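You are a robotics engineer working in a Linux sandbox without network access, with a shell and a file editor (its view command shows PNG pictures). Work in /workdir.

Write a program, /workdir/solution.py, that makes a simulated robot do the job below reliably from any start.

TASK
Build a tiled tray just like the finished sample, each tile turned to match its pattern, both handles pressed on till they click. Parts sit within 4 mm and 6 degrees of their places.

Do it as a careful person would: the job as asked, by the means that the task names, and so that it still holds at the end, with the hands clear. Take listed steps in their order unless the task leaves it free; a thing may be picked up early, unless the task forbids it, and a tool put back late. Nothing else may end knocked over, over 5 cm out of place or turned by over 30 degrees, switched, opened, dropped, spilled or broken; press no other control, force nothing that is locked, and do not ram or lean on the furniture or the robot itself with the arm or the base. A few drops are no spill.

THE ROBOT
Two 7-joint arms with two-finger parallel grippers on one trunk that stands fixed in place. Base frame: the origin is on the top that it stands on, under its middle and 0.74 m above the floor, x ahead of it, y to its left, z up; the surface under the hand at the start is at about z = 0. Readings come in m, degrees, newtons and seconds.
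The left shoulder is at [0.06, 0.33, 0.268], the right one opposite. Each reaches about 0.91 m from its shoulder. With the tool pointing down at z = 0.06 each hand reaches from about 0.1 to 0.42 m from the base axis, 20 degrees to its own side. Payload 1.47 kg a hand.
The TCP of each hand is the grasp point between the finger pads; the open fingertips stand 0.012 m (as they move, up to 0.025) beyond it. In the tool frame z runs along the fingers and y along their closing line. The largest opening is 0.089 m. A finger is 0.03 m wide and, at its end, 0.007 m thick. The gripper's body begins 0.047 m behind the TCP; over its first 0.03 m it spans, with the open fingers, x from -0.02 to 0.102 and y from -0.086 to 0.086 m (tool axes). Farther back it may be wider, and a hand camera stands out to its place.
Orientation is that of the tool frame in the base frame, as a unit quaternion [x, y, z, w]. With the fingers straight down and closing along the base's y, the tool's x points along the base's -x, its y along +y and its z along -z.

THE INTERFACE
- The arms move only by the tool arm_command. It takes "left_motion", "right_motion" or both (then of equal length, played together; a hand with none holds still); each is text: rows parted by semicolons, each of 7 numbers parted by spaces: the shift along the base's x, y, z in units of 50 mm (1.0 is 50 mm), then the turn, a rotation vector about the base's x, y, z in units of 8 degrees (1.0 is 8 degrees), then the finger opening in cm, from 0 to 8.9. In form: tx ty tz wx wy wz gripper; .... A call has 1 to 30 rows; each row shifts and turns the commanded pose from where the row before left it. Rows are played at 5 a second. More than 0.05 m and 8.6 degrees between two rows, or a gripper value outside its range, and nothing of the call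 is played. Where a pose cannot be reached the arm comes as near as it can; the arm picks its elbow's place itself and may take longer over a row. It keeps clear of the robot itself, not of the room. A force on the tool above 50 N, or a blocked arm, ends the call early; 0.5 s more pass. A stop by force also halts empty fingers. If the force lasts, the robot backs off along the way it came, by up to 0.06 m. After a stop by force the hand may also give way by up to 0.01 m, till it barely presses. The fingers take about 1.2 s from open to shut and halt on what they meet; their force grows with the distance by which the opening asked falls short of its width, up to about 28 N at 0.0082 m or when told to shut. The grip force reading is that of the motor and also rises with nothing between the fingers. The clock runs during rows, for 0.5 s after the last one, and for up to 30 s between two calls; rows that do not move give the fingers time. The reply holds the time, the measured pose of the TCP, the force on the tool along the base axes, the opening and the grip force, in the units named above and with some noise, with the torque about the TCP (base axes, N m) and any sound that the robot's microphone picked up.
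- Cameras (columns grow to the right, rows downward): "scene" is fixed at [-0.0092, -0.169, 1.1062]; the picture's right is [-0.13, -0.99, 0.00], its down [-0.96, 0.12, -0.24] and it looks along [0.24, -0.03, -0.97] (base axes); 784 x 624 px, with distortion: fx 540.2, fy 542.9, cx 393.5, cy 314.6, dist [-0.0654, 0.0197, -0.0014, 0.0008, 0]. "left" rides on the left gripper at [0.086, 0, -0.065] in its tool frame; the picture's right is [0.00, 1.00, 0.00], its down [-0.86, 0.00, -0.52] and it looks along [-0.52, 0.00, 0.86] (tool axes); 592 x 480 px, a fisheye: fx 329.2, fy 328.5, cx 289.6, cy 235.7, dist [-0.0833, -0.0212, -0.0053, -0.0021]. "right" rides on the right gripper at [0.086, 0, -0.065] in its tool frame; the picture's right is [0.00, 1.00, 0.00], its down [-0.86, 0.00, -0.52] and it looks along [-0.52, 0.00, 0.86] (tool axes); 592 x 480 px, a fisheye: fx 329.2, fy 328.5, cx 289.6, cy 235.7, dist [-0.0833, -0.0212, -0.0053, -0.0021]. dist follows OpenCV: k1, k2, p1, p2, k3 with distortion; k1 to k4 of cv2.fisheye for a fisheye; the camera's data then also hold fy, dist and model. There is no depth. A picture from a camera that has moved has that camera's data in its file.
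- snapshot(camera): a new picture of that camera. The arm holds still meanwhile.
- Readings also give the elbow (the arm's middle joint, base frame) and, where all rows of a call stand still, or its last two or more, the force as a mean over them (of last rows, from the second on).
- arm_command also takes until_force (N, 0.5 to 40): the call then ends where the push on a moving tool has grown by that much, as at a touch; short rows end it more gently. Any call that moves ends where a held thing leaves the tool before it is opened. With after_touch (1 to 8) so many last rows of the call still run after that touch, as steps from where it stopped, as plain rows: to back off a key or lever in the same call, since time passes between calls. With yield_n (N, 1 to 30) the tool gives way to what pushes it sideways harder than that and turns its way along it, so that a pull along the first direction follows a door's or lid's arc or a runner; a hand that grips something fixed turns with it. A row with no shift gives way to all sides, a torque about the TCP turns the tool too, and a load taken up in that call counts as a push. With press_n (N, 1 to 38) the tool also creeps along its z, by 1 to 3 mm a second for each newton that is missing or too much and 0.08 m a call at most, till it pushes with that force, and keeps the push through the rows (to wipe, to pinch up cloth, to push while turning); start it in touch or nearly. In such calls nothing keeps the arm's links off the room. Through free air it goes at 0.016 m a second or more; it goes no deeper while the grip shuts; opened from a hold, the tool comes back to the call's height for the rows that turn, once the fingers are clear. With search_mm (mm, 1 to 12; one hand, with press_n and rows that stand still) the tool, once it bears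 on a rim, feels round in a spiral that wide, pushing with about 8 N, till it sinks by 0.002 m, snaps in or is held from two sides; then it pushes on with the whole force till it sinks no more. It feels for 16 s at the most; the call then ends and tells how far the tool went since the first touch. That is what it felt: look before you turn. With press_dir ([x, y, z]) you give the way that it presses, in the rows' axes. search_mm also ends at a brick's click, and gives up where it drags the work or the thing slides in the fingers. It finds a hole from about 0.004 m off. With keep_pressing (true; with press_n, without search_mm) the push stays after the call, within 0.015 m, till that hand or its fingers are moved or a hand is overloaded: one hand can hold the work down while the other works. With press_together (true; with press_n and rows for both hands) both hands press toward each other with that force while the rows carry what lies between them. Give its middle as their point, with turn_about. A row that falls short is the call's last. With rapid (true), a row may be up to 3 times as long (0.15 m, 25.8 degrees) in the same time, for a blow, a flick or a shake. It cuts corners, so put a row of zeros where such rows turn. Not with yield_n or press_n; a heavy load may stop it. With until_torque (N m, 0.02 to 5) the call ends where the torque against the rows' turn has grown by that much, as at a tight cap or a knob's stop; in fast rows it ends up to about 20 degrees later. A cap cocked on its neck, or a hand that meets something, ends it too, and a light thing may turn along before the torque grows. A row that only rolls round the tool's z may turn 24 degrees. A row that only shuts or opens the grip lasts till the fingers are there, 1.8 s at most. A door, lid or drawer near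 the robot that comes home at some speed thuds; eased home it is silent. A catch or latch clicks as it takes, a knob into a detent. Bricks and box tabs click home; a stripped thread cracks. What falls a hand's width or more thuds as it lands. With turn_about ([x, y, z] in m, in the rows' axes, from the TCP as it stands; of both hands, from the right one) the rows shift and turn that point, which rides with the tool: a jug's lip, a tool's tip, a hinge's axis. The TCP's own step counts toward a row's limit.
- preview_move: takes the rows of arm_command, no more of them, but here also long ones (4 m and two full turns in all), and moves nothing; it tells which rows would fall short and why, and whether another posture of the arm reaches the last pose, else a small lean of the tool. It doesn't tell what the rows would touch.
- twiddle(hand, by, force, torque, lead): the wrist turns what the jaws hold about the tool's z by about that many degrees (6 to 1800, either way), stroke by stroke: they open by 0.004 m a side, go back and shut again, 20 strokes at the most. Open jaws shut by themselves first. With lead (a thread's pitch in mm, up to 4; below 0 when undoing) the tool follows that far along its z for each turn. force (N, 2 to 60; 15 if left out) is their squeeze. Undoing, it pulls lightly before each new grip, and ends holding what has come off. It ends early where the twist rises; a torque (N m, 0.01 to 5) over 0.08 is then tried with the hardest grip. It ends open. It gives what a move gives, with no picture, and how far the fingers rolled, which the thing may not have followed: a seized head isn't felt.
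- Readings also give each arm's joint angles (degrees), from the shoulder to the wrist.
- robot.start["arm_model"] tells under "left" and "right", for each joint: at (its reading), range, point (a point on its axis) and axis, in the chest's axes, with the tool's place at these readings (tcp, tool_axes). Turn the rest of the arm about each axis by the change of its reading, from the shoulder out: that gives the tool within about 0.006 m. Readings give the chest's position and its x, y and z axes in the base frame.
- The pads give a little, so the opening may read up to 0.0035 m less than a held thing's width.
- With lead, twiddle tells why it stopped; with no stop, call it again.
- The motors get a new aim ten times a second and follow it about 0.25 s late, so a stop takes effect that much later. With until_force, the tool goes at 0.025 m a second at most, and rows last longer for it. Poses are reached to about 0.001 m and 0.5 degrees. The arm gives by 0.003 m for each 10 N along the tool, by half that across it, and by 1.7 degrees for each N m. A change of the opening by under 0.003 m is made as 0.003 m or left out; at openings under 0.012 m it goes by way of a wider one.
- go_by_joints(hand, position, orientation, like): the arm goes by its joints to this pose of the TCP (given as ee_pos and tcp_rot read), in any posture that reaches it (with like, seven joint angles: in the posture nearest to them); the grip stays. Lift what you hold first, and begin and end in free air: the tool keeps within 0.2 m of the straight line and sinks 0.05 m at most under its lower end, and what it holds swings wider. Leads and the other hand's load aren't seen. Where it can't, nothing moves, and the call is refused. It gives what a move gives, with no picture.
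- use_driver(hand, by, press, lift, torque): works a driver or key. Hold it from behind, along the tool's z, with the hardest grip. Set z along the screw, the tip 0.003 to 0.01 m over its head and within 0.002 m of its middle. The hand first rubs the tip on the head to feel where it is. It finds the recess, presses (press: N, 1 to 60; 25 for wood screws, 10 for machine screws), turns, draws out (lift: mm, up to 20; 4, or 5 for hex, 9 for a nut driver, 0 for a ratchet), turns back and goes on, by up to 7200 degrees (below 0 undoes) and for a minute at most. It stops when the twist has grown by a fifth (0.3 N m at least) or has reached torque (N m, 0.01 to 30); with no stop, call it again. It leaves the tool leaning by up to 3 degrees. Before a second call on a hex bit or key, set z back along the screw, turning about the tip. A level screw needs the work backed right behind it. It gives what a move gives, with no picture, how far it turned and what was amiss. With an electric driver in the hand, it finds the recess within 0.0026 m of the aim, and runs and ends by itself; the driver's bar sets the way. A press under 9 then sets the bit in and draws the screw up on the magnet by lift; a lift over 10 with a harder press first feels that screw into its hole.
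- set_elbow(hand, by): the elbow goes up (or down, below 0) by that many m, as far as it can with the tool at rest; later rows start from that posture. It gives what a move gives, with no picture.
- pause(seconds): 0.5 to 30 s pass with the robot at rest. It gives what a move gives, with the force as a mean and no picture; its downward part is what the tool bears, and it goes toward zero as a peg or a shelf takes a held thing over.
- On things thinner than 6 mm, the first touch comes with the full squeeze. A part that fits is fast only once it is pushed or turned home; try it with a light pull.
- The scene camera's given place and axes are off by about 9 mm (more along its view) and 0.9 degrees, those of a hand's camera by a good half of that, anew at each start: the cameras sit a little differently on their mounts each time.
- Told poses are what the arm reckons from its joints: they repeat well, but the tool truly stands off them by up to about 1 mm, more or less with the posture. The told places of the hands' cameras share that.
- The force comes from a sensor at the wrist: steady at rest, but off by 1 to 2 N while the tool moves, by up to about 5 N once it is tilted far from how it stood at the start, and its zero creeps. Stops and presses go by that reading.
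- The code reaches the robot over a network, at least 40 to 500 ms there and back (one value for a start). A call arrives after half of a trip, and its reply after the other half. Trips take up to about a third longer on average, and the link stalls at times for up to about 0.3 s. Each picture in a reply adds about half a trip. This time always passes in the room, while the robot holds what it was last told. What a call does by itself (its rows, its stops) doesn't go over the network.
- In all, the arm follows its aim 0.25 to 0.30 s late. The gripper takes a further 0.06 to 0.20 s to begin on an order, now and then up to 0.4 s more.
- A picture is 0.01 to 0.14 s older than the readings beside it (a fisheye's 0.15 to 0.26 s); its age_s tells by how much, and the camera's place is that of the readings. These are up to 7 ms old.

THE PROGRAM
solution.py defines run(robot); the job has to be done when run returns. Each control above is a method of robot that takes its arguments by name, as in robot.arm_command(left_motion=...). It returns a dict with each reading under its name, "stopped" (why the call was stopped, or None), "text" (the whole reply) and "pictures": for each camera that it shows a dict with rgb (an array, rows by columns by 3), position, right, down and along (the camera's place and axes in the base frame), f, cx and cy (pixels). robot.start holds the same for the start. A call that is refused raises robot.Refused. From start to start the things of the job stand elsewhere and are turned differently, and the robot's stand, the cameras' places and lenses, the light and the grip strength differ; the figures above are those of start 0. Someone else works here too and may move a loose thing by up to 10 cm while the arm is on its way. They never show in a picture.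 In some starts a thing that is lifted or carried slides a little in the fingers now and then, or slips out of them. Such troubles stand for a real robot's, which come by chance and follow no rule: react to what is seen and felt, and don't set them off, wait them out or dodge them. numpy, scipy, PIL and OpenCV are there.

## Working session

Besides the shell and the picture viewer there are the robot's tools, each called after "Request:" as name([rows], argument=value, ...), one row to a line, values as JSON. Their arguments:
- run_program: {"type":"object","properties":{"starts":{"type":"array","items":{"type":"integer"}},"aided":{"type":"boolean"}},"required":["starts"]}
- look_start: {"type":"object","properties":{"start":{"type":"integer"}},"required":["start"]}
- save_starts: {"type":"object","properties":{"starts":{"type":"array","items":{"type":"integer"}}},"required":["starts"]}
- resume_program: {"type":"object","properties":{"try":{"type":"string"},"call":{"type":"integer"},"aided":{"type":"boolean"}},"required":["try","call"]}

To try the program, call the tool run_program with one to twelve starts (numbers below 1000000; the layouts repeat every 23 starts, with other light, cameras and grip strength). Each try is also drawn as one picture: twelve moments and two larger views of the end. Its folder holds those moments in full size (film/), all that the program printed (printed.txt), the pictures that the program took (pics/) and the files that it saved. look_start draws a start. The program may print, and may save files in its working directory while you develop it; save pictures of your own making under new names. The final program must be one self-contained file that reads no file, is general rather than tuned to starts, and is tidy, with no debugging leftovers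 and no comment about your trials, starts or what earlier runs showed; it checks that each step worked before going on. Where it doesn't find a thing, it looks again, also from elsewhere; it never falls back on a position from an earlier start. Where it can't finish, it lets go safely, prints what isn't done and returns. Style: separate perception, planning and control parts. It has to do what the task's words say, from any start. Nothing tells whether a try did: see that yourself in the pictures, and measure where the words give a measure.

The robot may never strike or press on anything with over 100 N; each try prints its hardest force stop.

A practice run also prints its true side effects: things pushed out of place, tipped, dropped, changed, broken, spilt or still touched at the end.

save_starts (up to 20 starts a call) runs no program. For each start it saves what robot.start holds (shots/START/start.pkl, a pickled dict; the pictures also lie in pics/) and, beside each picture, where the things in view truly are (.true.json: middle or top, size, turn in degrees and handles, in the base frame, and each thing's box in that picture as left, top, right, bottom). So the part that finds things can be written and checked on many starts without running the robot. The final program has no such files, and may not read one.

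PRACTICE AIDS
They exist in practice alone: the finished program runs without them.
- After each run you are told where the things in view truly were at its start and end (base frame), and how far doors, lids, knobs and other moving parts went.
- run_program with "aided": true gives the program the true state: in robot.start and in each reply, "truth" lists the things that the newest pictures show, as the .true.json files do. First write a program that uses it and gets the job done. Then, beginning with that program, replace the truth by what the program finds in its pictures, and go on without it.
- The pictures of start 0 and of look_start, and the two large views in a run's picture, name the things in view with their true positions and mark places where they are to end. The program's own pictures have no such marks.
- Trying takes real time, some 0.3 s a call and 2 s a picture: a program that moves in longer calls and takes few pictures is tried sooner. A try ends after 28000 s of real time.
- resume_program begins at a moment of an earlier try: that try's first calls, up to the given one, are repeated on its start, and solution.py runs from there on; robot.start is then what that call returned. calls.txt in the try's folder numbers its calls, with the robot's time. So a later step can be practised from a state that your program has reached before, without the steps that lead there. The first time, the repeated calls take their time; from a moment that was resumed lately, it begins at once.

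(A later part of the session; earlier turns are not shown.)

```bash
cd /workdir; ls; wc -l src/*; cat build.sh; cat dev.py
```

```text
__pycache__
build.sh
cal4.pkl
cam0.py
cams.pkl
dev.py
e1.py
e2.py
e3.py
e4.py
e5.py
e6.py
e7.py
edit.py
exp1.py
exp2.py
held
hl.py
k0.py
k1.py
k2.py
lay.py
ld.py
m2.py
m3.py
mkworld.py
mock.py
mockflip.py
mont.py
montage.py
newtile.py
o1.txt
o2.txt
pics
pins.py
pp.pkl
proto.py
replay.py
runs
sample.pkl
shots
sol_016.py
sol_018.py
sol_019.py
solution.py
src
src_008
src_009
src_014
src_016
src_018
src_019
start0
t1.py
t10.py
t11.py
t12.py
t13.py
t14.py
t15.py
t16.py
t17.py
t18.py
t19.py
t2.py
t20.py
t21.py
t22.py
t23.py
t24.py
t25.py
t26.py
t27.py
t28.py
t29.py
t29b.py
t3.py
t30.py
t31.py
t32.py
t33.py
t34.py
t35.py
t36.py
t37.py
t38.py
t39.py
t4.py
t40.py
t41.py
t42.py
t43.py
t44.py
t45.py
t46.py
t47.py
t48.py
t49.py
t5.py
t50.py
t51.py
t52.py
t53.py
t54.py
t55.py
t56.py
t57.py
t58.py
t59.py
t6.py
t60.py
t61.py
t62.py
t63.py
t64.py
t65.py
t66.py
t67.py
t68.py
t69.py
t7.py
t70.py
t71.py
t72.py
t73.py
t74.py
t75.py
t76.py
t77.py
t78.py
t79.py
t8.py
t80.py
t81.py
t82.py
t83.py
t84.py
t85.py
t86.py
t87.py
t88.py
tb.sh
trf.sh
view
worlds.pkl
x1.py
x2.py
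x3.py
x4.py
x5.py
x6.py
x7.py
xlib.py
   194 src/a_base.py
   134 src/b_parts.py
   237 src/c_see.py
   250 src/c_shape.py
   291 src/d_arm.py
   357 src/e_plan.py
   142 src/f_hand.py
   266 src/g_cell.py
   538 src/h_build.py
  2409 total
#!/bin/bash
# usage: build.sh [extra files...]  -> solution.py
cd /workdir; cat src/[a-h]_*.py "$@" > solution.py; python -m py_compile solution.py && wc -l solution.py

# ---- development wrapper ----
import pickle, time, traceback, sys, builtins
np.set_printoptions(precision=2, suppress=True, linewidth=170)
_LOG = []; MAX_CALLS = 1500
def note(*a): _LOG.append(' '.join(str(x) for x in a))
def print(*a):
    if a and not isinstance(a[-1], Trouble) and isinstance(a[-1], Exception): a = a + (traceback.format_exc(),)
    note('>>>', *a); builtins.print('#%d' % (len(_REC.log) - 1), *a)
def _show(p): return '%s %s y%.2f t%.1f' % (p.kind.name, p.pose[:3, 3] * 1000, yaw_of(p.pose) / DEG, tilt_of(p.pose) / DEG)
class Recorder:
    def __init__(s, robot):
        s.robot, s.start, s.Refused, s.log, s.pics = robot, robot.start, robot.Refused, [], 0
        s.keep('start', {}, robot.start)
    def keep(s, name, kw, r):
        if not isinstance(r, str):
            r = dict(r); r['pictures'] = {c: {k: v for k, v in p.items() if k != 'rgb'} for c, p in (r.get('pictures') or {}).items()}
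        s.log.append((name, kw, r))
    def __getattr__(s, name):
        def call(**kw):
            if len(s.log) > MAX_CALLS: raise KeyboardInterrupt
            try: r = getattr(s.robot, name)(**kw)
            except s.Refused as e:
                s.keep(name, kw, str(e)); note('   #%d %s REFUSED %s' % (len(s.log) - 1, name, e), np.round(kw.get('like', 0))); raise
            s.keep(name, kw, r)
            h = kw.get('hand') or ('left' if 'left_motion' in kw else 'right')
            if name != 'snapshot':
                q = np.array(r[h + '_joint angles'])
                more = (' offlike %.0f' % abs(q - kw['like']).max()) if 'like' in kw else ' ' + str({k: v for k, v in kw.items() if 'motion' not in k} or '')
                extra = {k: v for k, v in r.items() if not k.startswith(('left', 'right', 'chest', 'stopped', 'hardest', 'stops so')) and k not in ('t', 'text', 'pictures', 'truth')}
                note('   #%d t%.0f %s %s p%s q%s F%s w%.1f/%.0f%s %s %s' % (len(s.log) - 1, r['t'], name[:3], h[0], (np.array(r[h + '_ee_pos']) * 1000).round(1), q.round().astype(int), r[h + '_contact_force'], r[h + '_gripper_width'] * 1000, r[h + '_gripper_force'], more, (r['stopped'] or '')[:150].replace('the force on the tool changed by as much as was asked; the commanded pose now lies on the row', 'TOUCH|').split('|')[0], extra or ''))
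            else: s.pics += 1; note('   #%d snap %d' % (len(s.log) - 1, s.pics))
            return r
        return call
def _trace(owner, name, after=None, before=None):
    f = owner[name] if isinstance(owner, dict) else getattr(owner, name)
    def g(*a, **k):
        caller = sys._getframe(1).f_code.co_name
        if before: note(name.upper(), before(*a, **k))
        r = f(*a, **k)
        if after:
            t = after(caller, r, *a, **k)
            if t: note('      ', name, '<' + caller, t)
        return r
    owner.__setitem__(name, g) if isinstance(owner, dict) else setattr(owner, name, g)
_G = globals()
_trace(_G, 'fit_part', lambda c, r, v, p, *a: c in ('part_in', 'measure_held') and 'm%.2f moved %s %s' % (r[1], (inverse(v[0].tool) @ r[0].pose - inverse(v[0].tool) @ p.pose)[:3, 3] * 1000, v[0].tool[:3, :3].T @ rotvec_of(r[0].pose @ inverse(p.pose)) / DEG))
_trace(_G, 'fit_loose', lambda c, r, v, p, *a: c in ('pick', 'set_down') and 'm%.2f %s moved %s' % (r[1], _show(r[0]), (r[0].pose - p.pose)[:3, 3] * 1000))
_trace(_G, 'fit_outlines', lambda c, r, v, p, *a: c in ('fit_tray',) and 'm%.2f moved %s %.2f' % (r[1], (r[0] @ p[0].pose - p[0].pose)[:3, 3] * 1000, yaw_of(r[0]) / DEG))
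_trace(_G, 'calibrate', lambda c, r, cam, *a: '%s %s %s' % (r, (inverse(NOMINAL_MOUNT) @ cam.mount)[:3, 3] * 1000, rotvec_of(inverse(NOMINAL_MOUNT) @ cam.mount) * 1000))
_trace(Cell, 'take_stock', lambda c, r, s, *a: 'missing %s\n' % r + '\n'.join('          ' + ('loose ' if p in s.loose else '') + _show(p) for p in s.parts()))
_trace(Hand, 'feel', lambda c, r, s, g, *a: '%s %s' % ((s.tool - g)[:3, 3] * 1000, rotvec_of(s.tool @ inverse(g)) / DEG))
_trace(Pins, 'hole', lambda c, r, s, t, e: '%d %s' % (e, r * 1000))
_trace(PinSearch, 'middle', lambda c, r, s: '%s' % (r * 1000))
_trace(Builder, 'fill', before=lambda s, slot: '%s %s cpu %.0f' % (slot.kind.name, slot.place[:2, 3] * 1000, time.process_time()))
_trace(Builder, 'pick', before=lambda s, h, r: '%s %s cost %.1f tilt %.0f roll %.0f along %.0f open %.0f' % (h.side, _show(r.part), r.cost, tool_tilt(r.poses[0]) / DEG, r.grip.roll / DEG, r.grip.along * 1000, r.opening * 1000))
for _n in ('mount', 'set_down', 'push_row', 'widen_gap', 'press_handle', 'recover', 'slide_tray', 'shift_aside', 'pass_on'): _trace(Builder, _n, before=lambda *a: '')
_trace(Builder, 'measure_tiles', lambda c, r, s: '\n' + '\n'.join('        ' + ' '.join('%s%5.1f' % ((s.cell.tray.local(t.part) - t.place)[:2, 3] * 1000, yaw_of(inverse(t.place) @ s.cell.tray.local(t.part)) / DEG) for t in row) for row in s.cell.tray.rows))
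_trace(Tray, 'gap_for', lambda c, r, *a: '%.1f' % (r * 1000))
_FITS, _CELLS = [], []
_trace(Cell, '__init__', lambda c, r, s, *a: _CELLS.append(s))
def _pk(ps): return [(p.kind.name, p.pose.copy()) for p in ps]
_look = Hand.look
def _look2(s):
    v = _look(s); v.call = len(_REC.log) - 1; return v
Hand.look = _look2
def _keep(owner, name, what):
    f = getattr(owner, name)
    def g(s, *a, **k):
        _FITS.append((name, len(_REC.log) - 1, dict(what(s, *a, **k), scenery=_pk(s.scenery()), tray=_pk(s.tray.parts()) if s.tray else None)))
        return f(s, *a, **k)
    setattr(owner, name, g)
_keep(Cell, 'fit_tray', lambda s, views, hand=None: dict(views=[v.call for v in views], held=_pk([hand.held]) if hand and hand.held else []))
_keep(Cell, 'measure_held', lambda s, hand, view: dict(views=[view.call], held=_pk([hand.held]), width=hand.held_width))
_keep(Cell, 'take_stock', lambda s, views, earlier: dict(views=[v.call for v in views]))
_run = run
def run(robot):
    global _REC
    _REC = rec = Recorder(robot); t0 = time.process_time()
    try: _run(rec)
    except BaseException: print(traceback.format_exc()[-600:])
    print('cpu %.0f' % (time.process_time() - t0), 'pics', rec.pics)
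    pickle.dump((_FITS, {h.side: (h.camera.mount, h.camera.white) for h in _CELLS[0].hands}), open('fits.pkl', 'wb'))
    if type(robot).__name__ not in ('Replay', 'Mock'):
        pickle.dump(rec.log, open('log.pkl', 'wb')); open('trace.txt', 'w').write('\n'.join(_LOG) + '\n')
```

```bash
cd /workdir; cat src/a_base.py src/b_parts.py
```

```text
"""Builds the tiled tray: long rails, twelve tiles, short rails, two handles.

The file has five parts: geometry, what is known of the parts, perception, planning and control.
Lengths are in metres and angles in radians unless a name says otherwise. Poses are 4 x 4 matrices.
"""
import functools
import itertools
import re

import cv2
import numpy as np
from numpy.linalg import inv as inverse
from scipy.optimize import least_squares
from scipy.sparse.csgraph import dijkstra
from scipy.spatial.transform import Rotation

# ======================================================================================
# Geometry
# ======================================================================================

MM = 0.001
DEG = np.pi / 180
X, Y, Z = np.eye(3)


def pose(position=(0, 0, 0), rotvec=(0, 0, 0)):
    matrix = np.eye(4)
    matrix[:3, :3] = cv2.Rodrigues(np.array(rotvec, float))[0]
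    matrix[:3, 3] = position
    return matrix


def shift(x=0.0, y=0.0, z=0.0):
    return pose((x, y, z))


def turn(axis, angle):
    return pose(rotvec=axis * angle)


def flat_pose(x, y, z, yaw):
    return pose((x, y, z), (0, 0, yaw))


def apply(matrix, points):
    return np.asarray(points, float) @ matrix[:3, :3].T + matrix[:3, 3]


def rotvec_of(matrix):
    return Rotation.from_matrix(matrix[:3, :3]).as_rotvec()


def yaw_of(matrix):
    return np.arctan2(matrix[1, 0], matrix[0, 0])


def tilt_of(matrix):
    return np.arccos(np.clip(matrix[2, 2], -1, 1))


def wrap(angle, period=2 * np.pi):
    return (angle + period / 2) % period - period / 2


def norm(vectors):
    return np.linalg.norm(vectors, axis=-1)


def unit(vectors):
    return vectors / np.maximum(norm(vectors), 1e-12)[..., None]


def gap_between(a, b):
    """Distance and angle from pose a to pose b."""
    return norm(a[:3, 3] - b[:3, 3]), norm(rotvec_of(inverse(a) @ b))


def blend(a, b, share):
    """The pose that lies that share of the straight way from a to b."""
    result = pose(rotvec=share * rotvec_of(b @ inverse(a))) @ a
    result[:3, 3] = a[:3, 3] + share * (b[:3, 3] - a[:3, 3])
    return result


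def tool_pose(position, yaw, pitch=0.0):
    """Tool pointing down with its camera facing along yaw; pitch turns the camera's gaze downward."""
    return pose(position, (0, 0, yaw)) @ turn(Y, pitch + np.pi)


def grid(xs, ys, z=0.0):
    return np.stack(np.broadcast_arrays(np.asarray(xs)[:, None], np.asarray(ys)[None, :], z), -1)


def rotations(axis, angles):
    cross = np.cross(np.eye(3), axis)
    angles = np.asarray(angles)[..., None, None]
    return np.eye(3) + np.sin(angles) * cross + (1 - np.cos(angles)) * cross @ cross


def rotate(matrices, vectors):
    return (matrices @ np.asarray(vectors)[..., None])[..., 0]


def unrotate(matrices, vectors):
    return rotate(np.swapaxes(matrices, -1, -2), vectors)


def dot(a, b):
    return np.sum(a * b, -1)


def angle_about(axis, a, b):
    """The turn about an axis that takes a toward b."""
    return np.arctan2(dot(axis, np.cross(a, b)), dot(a, b) - dot(a, axis) * dot(b, axis))


def angles_giving(axis, a, b, product):
    """Both turns of a about an axis after which its dot product with b is as asked (nan if none)."""
    along = dot(a, axis) * dot(b, axis)
    with np.errstate(invalid="ignore", divide="ignore"):
        spread = np.arccos((product - along) / (norm(np.cross(axis, a)) * norm(np.cross(axis, b))))
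    return angle_about(axis, a, b) + spread, angle_about(axis, a, b) - spread


def beads(radius, *corners, step=0.04):
    """Spheres (x, y, z, radius) strung along a polyline."""
    corners = np.array(corners, float)
    lines = [np.linspace(a, b, int(norm(b - a) / step) + 1, endpoint=False) for a, b in zip(corners, corners[1:])]
    centres = np.vstack(lines + [corners[-1:]])
    return np.c_[centres, np.full(len(centres), radius)]


def moved_spheres(matrix, spheres):
    return np.c_[apply(matrix, spheres[:, :3]), spheres[:, 3]]


class Solid:
    """A convex prism: a counter-clockwise outline in the xy plane of a frame, drawn out along its z."""

    def __init__(self, frame, outline, length):
        outline = np.array(outline, float)
        count = len(outline)
        low, high = (apply(frame, np.c_[outline, np.full(count, z)]) for z in (-length / 2, length / 2))
        this, after = np.arange(count), np.roll(np.arange(count), -1)
        self.frame, self.half = frame, np.append(abs(outline).max(0), length / 2)
        self.corners = np.vstack([low, high])
        self.normals = np.vstack([unit(np.cross(low[after] - low, frame[:3, 2])), -frame[:3, 2], frame[:3, 2]])
        self.offsets = dot(self.normals, np.vstack([low, low[:1], high[:1]]))
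        self.edges = np.stack([np.vstack([low[after], low, high]), np.vstack([high[after], low[after], high[after]])], 1)
        self.faces = np.c_[np.tile(this, 3), np.r_[after, np.full(count, count), np.full(count, count + 1)]]

    def outline(self, eye):
        """The edges that bound the solid as seen from an eye, and the outward normals of their planes of sight."""
        facing = self.normals @ eye > self.offsets
        edges = self.edges[facing[self.faces[:, 0]] != facing[self.faces[:, 1]]]
        outward = unit(np.cross(edges[:, 0] - eye, edges[:, 1] - eye))
        return edges, outward * np.sign(outward @ (eye - self.frame[:3, 3]))[:, None]

    def overlaps(self, eye, points):
        """Whether the lines of sight through points meet the solid."""
        return ((points - eye) @ self.outline(eye)[1].T < 0).all(-1)

    def hides(self, eye, points):
        facing = self.normals @ eye > self.offsets
        behind = (points @ self.normals[facing].T < self.offsets[facing] - 0.3 * MM).all(-1)
        return behind & self.overlaps(eye, points) & facing.any()


def block(xs, ys, zs, frame=np.eye(4)):
    """A box from its extents in mm."""
    centre, size = np.mean([xs, ys, zs], 1) * MM, np.ptp([xs, ys, zs], axis=1) * MM
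    return Solid(frame @ shift(*centre), np.array([(1, 1), (-1, 1), (-1, -1), (1, -1)]) * size[:2] / 2, size[2])


def circle(x, y, radius, count=16):
    angles = np.arange(count) * 2 * np.pi / count
    return np.c_[x + radius * np.cos(angles), y + radius * np.sin(angles)]


def rod(a, b, diameter):
    """A round bar between two points with the same y, in mm."""
    a, b = np.array(a) * MM, np.array(b) * MM
    frame = pose((a + b) / 2, Y * np.arctan2(b[0] - a[0], b[2] - a[2]))
    return Solid(frame, circle(0, 0, 1.01 * diameter * MM / 2), norm(b - a))


def box_gaps(points, frames, halves):
    """Signed distances from points [..., 3] to boxes: [..., boxes]."""
    axes = frames[:, :3, :3]
    local = (points @ axes.transpose(1, 0, 2).reshape(3, -1)).reshape(*points.shape[:-1], -1, 3)
    beyond = abs(local - unrotate(axes, frames[:, :3, 3])) - halves
    return norm(np.maximum(beyond, 0)) + np.minimum(beyond.max(-1), 0)


# ======================================================================================
# The parts, the finished tray, the gripper and the bench
# ======================================================================================

BLUE, GOLD, WHITE, RED = (.04, .12, .62), (.92, .66, .14), (.92, .92, .88), (.78, .16, .08)
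GREEN, ORANGE, YELLOW = (.13, .42, .17), (.88, .45, .08), (.95, .80, .22)


def petal(x, y, degrees, start, end, half_width):
    outline = [(start + (end - start) * s, half_width * w)
               for s, w in ((0, 0), (.53, 1), (.84, .85), (1, 0), (.84, -.85), (.53, -1))]
    return np.array(outline) @ rotations(Z, degrees * DEG)[:2, :2].T + (x, y)


def stripe(x0, x1, y0=-30, y1=30):
    return np.array([(x0, y0), (x1, y0), (x1, y1), (x0, y1)], float)


def corner_pattern():
    shapes = [(BLUE, stripe(-30, 30)), (GOLD, stripe(13.4, 16.5, -30, 16.5)), (GOLD, stripe(-30, 16.5, 13.4, 16.5))]
    for degrees in (192.75, 225, 257.25):
        shapes += [(WHITE, petal(13, 13, degrees, 5.4, 39, 5.8)), (GOLD, petal(13, 13, degrees, 14.9, 30.8, 2.5))]
    return shapes + [(RED, circle(12.5, 12.5, 6, 48))]


def border_pattern():
    shapes = [(WHITE, stripe(-30, 30)), (GOLD, stripe(13.3, 30)), (BLUE, stripe(16.55, 30)),
              (GREEN, stripe(-11, 9.9, -.42, .42))]
    shapes += [(GREEN, petal(9.9, 0, 180 + degrees, 3.4, 24.75, 3.75)) for degrees in (-66, -33, 33, 66)]
    shapes += [(RED, circle(-14.05 + y, -x, 2.87, 48)) for x, y in circle(0, 0, 4.48, 5)]
    return shapes + [(GOLD, circle(-14.05, 0, 2.47, 48))]


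def flower_pattern():
    shapes = [(WHITE, stripe(-30, 30)), (YELLOW, circle(25.2, 0, 49, 96)), (ORANGE, petal(25.2, 0, 180, 8.4, 44.2, 5.3))]
    for degrees, length, half_width in ((25, 38, 4.7), (50, 28.9, 3.8), (75, 25.9, 3.6)):
        shapes += [(ORANGE, petal(25.2, 0, 180 + side * degrees, 8.4, length, half_width)) for side in (1, -1)]
    return shapes + [(colour, circle(25.2, 0, radius, 48)) for colour, radius in ((BLUE, 13), (WHITE, 7.8), (RED, 4.1))]


def painted(shapes):
    """A tile's face at two pixels a millimetre, indexed [x, y]."""
    face = np.zeros((500, 500, 3), np.float32)
    for colour, outline in shapes:
        cv2.fillPoly(face, [np.round(((outline[:, ::-1] + 25) * 10 - 0.5) * 16).astype(np.int32)], colour, shift=4)
    return cv2.resize(face, (100, 100), interpolation=cv2.INTER_AREA)


class Kind:
    """The shape and look of a sort of part, in its own frame: x along it, z up as it sits in the tray."""

    def __init__(self, name, colour, plain, shiny=(), face=None):
        self.name, self.colour, self.face = name, colour, face
        self.plain, self.solids = plain, [*plain, *shiny]
        self.corners = np.vstack([solid.corners for solid in self.solids])
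        self.length, self.width, self.height = np.ptp(self.corners, axis=0)


class Part:
    def __init__(self, kind, placement):
        self.kind, self.pose = kind, placement

    def corners(self):
        return apply(self.pose, self.kind.corners)

    def resting(self, height=0.0):
        """The same part with its lowest point at a height."""
        return Part(self.kind, shift(z=height - self.corners()[:, 2].min()) @ self.pose)


def boxes_of(parts, pins=True):
    solids = [(part.pose @ solid.frame, solid.half) for part in parts for solid in (part.kind.solids if pins else part.kind.plain)]
    return tuple(np.array(column) for column in zip(*solids))


def rail_kind(name, length, tongue):
    end = length / 2
    return Kind(name, "dark wood", [block((17 - end, end - 17), (-8, 8), (-10, 10)), block((-end, end), (-8, 8), tongue)])


def handle_kind():
    solids = [rod((-53, 0, 0), (53, 0, 0), 10.5)]
    for side in (1, -1):
        solids += [rod((side * x0, 0, -z0), (side * x1, 0, -z1), diameter) for x0, z0, x1, z1, diameter in (
            (51.7, -0.2, 80.6, 8.8, 10.5), (78.5, 7.5, 85, 14, 10.5), (84.5, 12, 84.5, 25, 10.5), (84.5, 24, 84.5, 40, 16))]
    return Kind("handle", "black", solids)


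TILE_BLOCK = block((-25, 25), (-25, 25), (-9, 0))
CORNER, BORDER, FLOWER = TILES = [Kind(name, "glaze", [TILE_BLOCK], face=painted(shapes)) for name, shapes in (
    ("corner tile", corner_pattern()), ("border tile", border_pattern()), ("flower tile", flower_pattern()))]
UPTURNED = Kind("upturned tile", "buff", [block((-25, 25), (-25, 25), (-4.5, 4.5))])
LONG_RAIL, SHORT_RAIL = RAILS = rail_kind("long rail", 235, (-10, 0)), rail_kind("short rail", 185, (0, 10))
HANDLE = handle_kind()
PIN_PLACES = [(x, y) for x in (109.5, -109.5) for y in (84.5, -84.5)]
PIN_TOP = 31 * MM
BOARD = Kind("tray bottom", "light wood", [block((-117.5, 117.5), (-92.5, 92.5), (-8, 0))],
             [rod((x, y, 0), (x, y, PIN_TOP / MM), 5) for x, y in PIN_PLACES])
TILE_ON_RACK = 17 * MM


def fingertip(opening):
    """How far the fingertips stand beyond the TCP: the fingers swing on links."""
    return np.sqrt(0.055 ** 2 - (opening / 2 - 0.009) ** 2) - 0.0293


def gripper_kind(opening):
    """The gripper in the tool frame, a little enlarged: what it hides from its camera."""
    tip, half = fingertip(opening) / MM, opening / 2 / MM
    solids = [block((-30, 44), (-46, 46), (-150, -41))]
    for side in (1, -1):
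        solids += [block((-17, 17), side * np.array([half - 1.5, half + out]), (tip - back, tip - front))
                   for out, front, back in ((10, -2, 20), (14, 12, 45), (26, 34, 60), (44, 48, 90))]
    return Kind("gripper", "black", solids)


# The bench, in a frame under the middle of the tile rack's width.
RACK_X = 0.33
BENCH_TOP = np.array([(-0.1, -0.865), (0.74, 0.17)])
RACK = Kind("rack", "buff", [block((168, 490), (y - 16, y + 16), (0, 8)) for y in (-86, 0, 86)]
            + [block((325, 334), (-86, 86), (0, 8))])
SAMPLE = shift(0.606, -0.295, 0.1225) @ turn(Y, -55 * DEG) @ turn(Z, 90 * DEG)
FIXTURES = Kind("fixtures", "", [
    block((765, 1000), (-1200, 1500), (0, 1500)),    # back wall
    block((-600, 1000), (-1200, -897), (0, 1500)),   # side wall
    block((518, 690), (-432, -158), (0, 44)),        # the sample's stand
    block((-119, 119), (-94, 94), (-60, 21), SAMPLE),
    *(block((x - 8, x + 8), (-half, half), (20, top), SAMPLE) for x in (109.5, -109.5) for half, top in ((92, 54), (60, 66))),
    block((160, 480), (180, 500), (0, 55)),          # a board with food
    block((100, 750), (500, 1500), (0, 170)),        # a pot and more beside it
    block((560, 750), (380, 1500), (0, 300))])       # a sign
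PEDESTALS = Kind("arm bases and mast", "", [rod((x, y, 0), (x, y, height), diameter) for x, y, height, diameter in (
    (60, 330, 330, 100), (60, -330, 330, 100), (0, 0, 110, 100))])
```

```bash
cd /workdir; cat src/g_cell.py src/f_hand.py
```

```text
# ======================================================================================
# Control: both hands at the bench, and keeping track of what lies on it
# ======================================================================================

PART_COUNTS = {LONG_RAIL: 2, SHORT_RAIL: 2, HANDLE: 2, CORNER: 4, BORDER: 6, FLOWER: 2}
CALIBRATION_LOOKS = [(.08, 0, .15), (.1, -.1, .3), (0, -.07, .15), (-.08, 0, .15), (-.1, .1, .3), (0, .06, .18), (0, 0, .15),
                     (-.1, -.1, .26), (.1, .1, .26), (-.06, -.06, .16), (.06, .06, .16), (0, -.12, .22), (0, 0, .2)]
SURVEY_POINTS = [(.26, .02), (.4, .02), (.2, -.27), (.42, -.27), (.45, -.5), (.42, -.7), (.17, -.68), (.2, -.48)]


class Cell:
    """The two hands, and what is known of the bench and the parts on it."""

    def __init__(self, robot):
        readings = dict(robot.start)
        self.left, self.right = self.hands = [Hand(robot, side, readings) for side in ("left", "right")]
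        self.first_views = {hand: hand.view_of(robot.start["pictures"][hand.side]) for hand in self.hands}
        self.active, self.parking, self.refused = None, {}, []
        self.fixtures, self.rack, self.area = [], None, None
        self.tray, self.loose = None, []
        self.chance = np.random.default_rng(0)

    def other(self, hand):
        return self.left if hand is self.right else self.right

    def parts(self):
        """The low things on the bench."""
        return ([self.rack] if self.rack else []) + (self.tray.parts() if self.tray else []) + self.loose

    def take_away(self, part):
        self.loose = [other for other in self.loose if other is not part]
        for slot in self.tray.slots:
            slot.part = None if slot.part is part else slot.part

    def scenery(self, view=None, hand=None):
        """All that may hide a thing, with what a hand carries."""
        carried = [Part(hand.held.kind, view.tool @ hand.held.pose)] if hand and hand.held else []
        return self.fixtures + [Part(PEDESTALS, np.eye(4))] + self.parts() + carried

    # ---- getting about

    def obstacles(self, hand):
        """What a hand has to keep clear of once it is given the bench."""
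        other = self.other(hand)
        posture = self.parking_of(other) if other is self.active else other.posture
        return Obstacles(hand.arm, self.fixtures, self.parts(), other.arm.spheres(posture, other.spheres())[:2])

    def plan(self, hand, options, opening=None):
        """The best of some ways: through free air for the hand as it is or, with an opening, up close to the parts."""
        spheres, margins = (hand.spheres(), WIDE_MARGINS) if opening is None else (hand_spheres(opening), 0.0)
        return best_reach(self.obstacles(hand), options, spheres, hand.posture, margins)

    def travel_to(self, hand, posture):
        for _ in range(8):
            routes = (plan_route(self.obstacles(hand), hand.posture, posture, hand.spheres(), margins, self.refused, bool(hand.held))
                      for margins in (WIDE_MARGINS, NARROW_MARGINS))
            route = next(filter(None, routes), None)
            if route is None:
                break
            while route and hand.go(route[0]):
                route.pop(0)
            if not route:
                return
            self.refused.append((hand.posture, route[0]))
        raise Trouble(f"no clear way for the {hand.side} arm")

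    def parking_of(self, hand):
        """A posture that is up and out of the other hand's way."""
        if hand not in self.parking:
            outward = 1 if hand is self.left else -1
            options = [Reach([tool_pose(hand.arm.base + (0.3 * np.cos(heading), 0.3 * np.sin(heading), 0.3), heading + yaw)],
                             -2 * outward * heading)
                       for heading in outward * np.arange(0, 71, 10) * DEG for yaw in np.array([90, 180, 270]) * DEG]
            reach = best_reach(Obstacles(hand.arm, self.fixtures, [], (MAST[:, :3], MAST[:, 3])), options, hand_spheres(WIDE_OPEN))
            if reach is None:
                raise Trouble(f"no place to park the {hand.side} hand")
            self.parking[hand] = reach.posture
        return self.parking[hand]

    def make_way_for(self, hand):
        if hand is not self.active:
            self.travel_to(self.other(hand), self.parking_of(self.other(hand)))
            self.active = hand

    def use(self, hand):
        """Gives the bench to a hand and makes its camera ready."""
        self.make_way_for(hand)
        if not hand.camera.calibrated:
            self.calibrate(hand)

    # ---- looking

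    def look_at(self, hand, target, distance, unlike=()):
        """Takes a picture of a point from about that far, if it can from another side than some earlier views."""
        reach = self.plan(hand, viewing_options(target, distance, [yaw_of(view.tool) + np.pi for view in unlike]))
        if reach is None:
            raise Trouble(f"the {hand.side} hand cannot look at {np.round(target, 2)}")
        self.travel_to(hand, reach.posture)
        return hand.look()

    def find_rack(self):
        """Finds the twelve tiles, and by them the rack and the bench's fixtures."""
        for hand, view in self.first_views.items():
            hand.camera.white = bench_colour([view])
        view = self.first_views[self.left]
        tiles = find_tiles(view, np.array([RACK_X, view.eye[1], TILE_ON_RACK]), 0.3)
        for attempt in range(8):
            middle = np.array([RACK_X, 0.3 - 0.1 * attempt, TILE_ON_RACK])
            if tiles:
                middle[1] = rack_middle(tiles)
                self.fixtures, self.rack = [Part(FIXTURES, shift(y=middle[1]))], Part(RACK, shift(y=middle[1]))
                self.area, self.loose = BENCH_TOP + (0, middle[1]), tiles
            if len(tiles) >= (12 if attempt < 3 else 10):
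                return
            view = self.look_at(self.left, middle, 0.32, [view] if attempt else [])
            tiles = apart(find_tiles(view, middle, 0.3) + tiles, 0.04)
        raise Trouble(f"found {len(tiles)} of the twelve tiles")

    def calibrate(self, hand):
        """Looks at the tiles from all sides and from near and far, to find how the hand's camera sits."""
        tiles = [part for part in self.parts() if part.kind in TILES]
        centre = np.append(np.median([tile.pose[:2, 3] for tile in tiles], axis=0), TILE_ON_RACK)
        toward = (hand.arm.base - centre)[:2]
        centre[:2] += unit(toward) * np.clip(norm(toward) - 0.5, 0, 0.08)
        views = []
        for x, y, distance in CALIBRATION_LOOKS:
            try:
                views.append(self.look_at(hand, centre + (x, y, 0), distance, views[-3:]))
            except Trouble:
                continue
            if len(views) >= 7:
                hand.camera.white = bench_colour(views + [self.first_views[hand]])
                hand.camera.calibrated = calibrate(hand.camera, views, centre)
                if hand.camera.calibrated:
                    return
        raise Trouble(f"could not calibrate the {hand.side} camera")

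    def survey(self):
        """Finds the tray and all parts anew, looking from other sides while any is missing. Names what stays missing."""
        self.use(self.right)
        self.right.open_to(WIDE_OPEN)
        views, taken = [], {}
        for distance in (0.34, 0.28, 0.24):
            earlier, views = views, []
            looks = [("tray", self.tray.bottom.pose[:3, 3], 0.21)] * 2 if self.tray else []
            looks += [(point, apply(self.rack.pose, (*point, 0)), distance) for point in SURVEY_POINTS]
            for name, target, away in looks:
                target = target + self.chance.uniform(-0.015, 0.015, 3) * (1, 1, 0)
                try:
                    views.append(self.look_at(self.right, target, away, taken.get(name, [])))
                    taken[name] = views[-1:]
                except Trouble:
                    continue
            missing = self.take_stock(views, earlier)
            if not missing or self.loose_of(UPTURNED):
                break
        return missing

    def take_stock(self, views, earlier):
        """Sorts what some pictures show into the tray's slots and the loose parts. Names what is missing."""
        self.loose = []
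        if not self.find_tray(views):
            return [BOARD.name]
        tray = self.tray
        for slot in tray.tiles:
            slot.part = None
        for kind in (*RAILS, HANDLE):
            for part in find_shapes(views, kind, self.lacking(kind), self.area, self.scenery()):
                self.sort_in(part)
            for slot in tray.slots:
                if slot.kind is kind and self.lacking(kind):
                    slot.part = slot.part or self.part_in(slot, views)
        for tile in all_tiles(views + earlier, self.scenery()):
            self.sort_in(tile)
        self.loose += find_shapes(views, UPTURNED, sum(map(self.lacking, TILES)), self.area, self.scenery())
        return [kind.name for kind in PART_COUNTS if self.lacking(kind)]

    def loose_of(self, *kinds):
        return [part for part in self.loose if part.kind in kinds]

    def lacking(self, kind):
        return max(PART_COUNTS[kind] - sum(part.kind is kind for part in self.parts()), 0)

    def sort_in(self, part):
        for slot in self.tray.slots:
            if slot.kind is part.kind and not slot.part and slot.holds(self.tray.local(part)):
                slot.part = part
                return
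        self.loose.append(part)

    def find_tray(self, views):
        """Finds the tray as it is built so far, wherever it stands."""
        if self.tray is None:
            bottoms = find_shapes(views, BOARD, 1, self.area, self.scenery())
            self.tray = Tray(bottoms[0]) if bottoms else None
            return bool(bottoms)
        if self.fit_tray(views):
            return True
        woodwork, others = self.tray.woodwork(), [part for part in self.scenery() if part not in self.tray.parts()]
        anchor, fits = woodwork[:2][-1], []
        for guess in footprint_guesses(views, Part(anchor.kind, shift(z=anchor.pose[2, 3])), self.area, others, 6):
            for half_turn in symmetries(anchor.kind):
                jump = guess.pose @ half_turn @ inverse(anchor.pose)
                change, match = fit_outlines(views, [Part(part.kind, jump @ part.pose) for part in woodwork], flat_doubt(4, 2.5), others)
                fits.append((match - 0.05 * abs(yaw_of(jump)), change @ jump))
        match, change = max(fits, key=lambda fit: fit[0], default=(0, None))
        if match > 0.6:
            self.tray.move(change)
        return match > 0.6

    def follow_tray(self, hand, view=None):
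        """Brings the tray's pose up to date from where the hand is. An empty hand may leave for a better look."""
        views, posture = [view or hand.look()], hand.posture
        while not self.fit_tray(views[-1:], hand):
            if hand.held or len(views) == 3:
                raise Trouble("the tray is no longer where it was")
            views.append(self.look_at(hand, self.tray.bottom.pose[:3, 3], 0.2, views))
        if len(views) > 1:
            self.travel_to(hand, posture)

    def fit_tray(self, views, hand=None):
        """Fits the tray where it is believed to be. Tells whether it is there."""
        bottom = self.tray.bottom.pose
        self.tray.move(flat_pose(*bottom[:2, 3], 8 * MM, yaw_of(bottom)) @ inverse(bottom))
        change, match = fit_outlines(views, self.tray.woodwork(), flat_doubt(2, 1), self.scenery(views[0], hand))
        if match > 0.6:
            self.tray.move(change)
        return match > 0.6

    def part_in(self, slot, views):
        """The part that the pictures show at a slot's start, or None."""
        expected = Part(slot.kind, self.tray.bottom.pose @ slot.start)
        doubt = Doubt((1.5, 1.5, 1.5), (1, 1, 2)) if slot.kind in TILES else Doubt((.5, .5, 2 if slot.kind is HANDLE else .3), (.2, .2, .2))
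        part, match = fit_part(views, expected, doubt, [other for other in self.scenery() if other is not slot.part])
        return part if slot.holds(self.tray.local(part)) and match > good_match(slot.kind) else None

    def check_held(self, hand, view):
        """Finds how far a part has slid in the fingers, if need be in other light and against another ground."""
        views, posture = [view], hand.posture
        while (slid := self.measure_held(hand, views[-1])) is None:
            if len(views) == 3:
                raise Trouble(f"the {hand.held.kind.name} does not sit in the fingers as it should")
            ground = blend(view.tool, self.tray.bottom.pose, len(views) / 2)[:3, 3] * (1, 1, 0)
            views.append(self.look_at(hand, ground, 0.22, views))
        if len(views) > 1:
            self.travel_to(hand, posture)
        return slid

    def measure_held(self, hand, view):
        """Finds how a part sits in the fingers. Tells how far it has slid, or None if it is not seen.

        Its depth shows poorly, so that is taken to be as gripped unless it has clearly sunk or slid.
        """
        kind, frame = hand.held.kind, view.tool @ shift(z=fingertip(hand.held_width) - 0.005)
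        usual, wide = Doubt((3, 0.5, 0.3), (0.5, 1.5, 0.3), frame), Doubt((6, 0.5, 5), (2, 6, 0.5), frame)
        expected, others = Part(kind, view.tool @ hand.held.pose), self.scenery()
        free, free_match = fit_part([view], expected, wide, others)
        part, match = fit_part([view], expected, usual, others)
        slides = free.corners() - expected.corners()
        slid = (norm(slides).max() > 6 * MM or slides[:, 2].mean() < -1.8 * MM) if kind in TILES else norm(slides).max() > 14 * MM
        if free_match > good_match(kind) and (slid or match < 0.5):
            part = fit_part([view], free, wide, others)[0]
        elif match < 0.5:
            return None
        hand.held.pose = inverse(view.tool) @ part.pose
        return norm(part.corners() - expected.corners()).max()
# ======================================================================================
# Control: one hand
# ======================================================================================

WIDE_OPEN = 0.089


class Trouble(Exception):
    """A step did not work out."""


class Hand:
    """An arm with its gripper and camera."""

    def __init__(self, robot, side, readings):
        self.robot, self.side, self.readings = robot, side, readings
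        self.arm = Arm(side, robot.start["arm_model"][side])
        self.camera = Camera()
        self.aim, self.opening = self.tool, WIDE_OPEN   # what the robot was last told
        self.held, self.held_width = None, 0.0          # a Part, with its pose in the tool frame
        self.sounds = []

    def reading(self, name):
        return np.array(self.readings[f"{self.side}_{name}"], float)

    @property
    def tool(self):
        return pose(self.reading("ee_pos"), Rotation.from_quat(self.reading("tcp_rot")).as_rotvec())

    @property
    def posture(self):
        return self.reading("joint angles") * DEG

    @property
    def width(self):
        return float(self.reading("gripper_width"))

    @property
    def nodding_torque(self):
        """The torque about the line along which the fingers close."""
        return self.reading("torque") @ self.tool[:3, 1]

    def grips(self, width):
        return -5 * MM < self.width - width < 2 * MM

    def heard_click(self):
        """Whether something has clicked since this was last asked."""
        sounds, self.sounds = self.sounds, []
        return any(word in sound for sound in sounds for word in ("snap", "click"))

    def spheres(self):
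        held = [part_spheres(self.held)] if self.held else []
        return np.vstack([hand_spheres(self.width), finger_spheres(self.width)] + held)

    def _take_in(self, reply, aims):
        """Notes a reply, and how far along its aims the tool got. Gives the reason if it was stopped."""
        self.readings.update(reply)
        self.sounds += [str(reply["heard"])] if reply.get("heard") else []
        self.aim = aims[-1]
        row = re.search(r"row (\d+)", reply["stopped"] or "")
        if "is now the measured one" in reply["text"] or (reply["stopped"] and not row):
            self.aim = self.tool
        elif row:       # the aim falls back to where the tool is, but stays turned as in that row
            last = min(int(row[1]), len(aims) - 1)
            self.aim = pose(self.reading("ee_pos"), rotvec_of(blend(aims[last - 1], aims[last], 0.7)))
        if self.held and not self.grips(self.held_width):
            lost, self.held = self.held, None
            raise Trouble(f"a {lost.kind.name} is not in the {self.side} hand")
        return reply["stopped"]

    def view_of(self, picture):
        return View(picture, self.camera, self.reading("ee_pos"), self.width)

    def look(self):
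        return self.view_of(self.robot.snapshot(camera=self.side)["pictures"][self.side])

    def go(self, posture):
        """Goes straight in the joints to a posture. Tells whether the robot took the order."""
        goal = self.arm.tool_poses(posture)
        try:
            reply = self.robot.go_by_joints(hand=self.side, position=goal[:3, 3].tolist(), like=(posture / DEG).tolist(),
                                            orientation=Rotation.from_matrix(goal[:3, :3]).as_quat().tolist())
        except self.robot.Refused:
            return False
        if self._take_in(reply, [self.aim, goal]) or gap_between(self.tool, goal)[0] > 0.01:
            self.aim = self.tool
            raise Trouble(f"the {self.side} arm was stopped on its way: {reply['stopped']}")
        return True

    def play(self, goals, step, **options):
        """Takes the tool straight from pose to pose in rows of a step's length. Gives the reason if it was stopped."""
        aims = [self.aim]
        for start, goal in zip([self.aim, *goals], goals):
            distance, angle = gap_between(start, goal)
            count = int(max(distance / step, angle / (350 * DEG * step))) + 1
            aims += [blend(start, goal, (row + 1) / count) for row in range(count)]
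        for first in range(0, len(aims) - 1, 30):
            some = aims[first:first + 31]
            rows = [np.r_[(b - a)[:3, 3] / 0.05, rotvec_of(b @ inverse(a)) / (8 * DEG), self.opening * 100]
                    for a, b in zip(some, some[1:])]
            motion = ";".join(" ".join(f"{value:.5f}" for value in row) for row in rows)
            stopped = self._take_in(self.robot.arm_command(**{f"{self.side}_motion": motion}, **options), some)
            if stopped:
                return stopped
        return None

    def move(self, *goals, step=0.02):
        """Moves through free air. The rows are relative, so what the tool misses its goal by is made up for in the next move."""
        if abs(goals[-1] - self.aim).max() < 1e-5:
            return
        if self.play(goals, step) or gap_between(self.tool, goals[-1])[0] > 5 * MM:
            raise Trouble(f"the {self.side} hand does not get to where it should")
        distance, angle = gap_between(self.tool, self.aim)
        self.aim = pose(blend(self.aim, self.tool, 1 if distance > MM else 0.5)[:3, 3],
                        rotvec_of(self.tool if angle > 0.35 * DEG else self.aim))

    def rise(self, height):
        self.play([raised(self.aim, min(height, 0.012)), raised(self.aim, height)], 0.02)

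    def feel(self, goal, step, force):
        """Moves till the goal or till a touch. Gives the distance that is left."""
        way = unit((goal - self.aim)[:3, 3])
        self.play([goal], step, until_force=force)
        return (goal - self.tool)[:3, 3] @ way

    def open_to(self, opening):
        if abs(opening - self.opening) > MM:
            self.opening = opening
            self.play([self.aim], 0.02)

    def grasp(self, part, width):
        """Shuts on a part that lies between the fingers, which centres it and turns it square to them."""
        self.held, self.held_width = squared(Part(part.kind, inverse(self.tool) @ part.pose)), width
        self.open_to(max(width - 0.01, 0))

    def release(self, slack):
        """Opens a little. Gives the part as it was last held."""
        part, self.held = Part(self.held.kind, self.tool @ self.held.pose), None
        self.open_to(self.held_width + slack)
        return part
```

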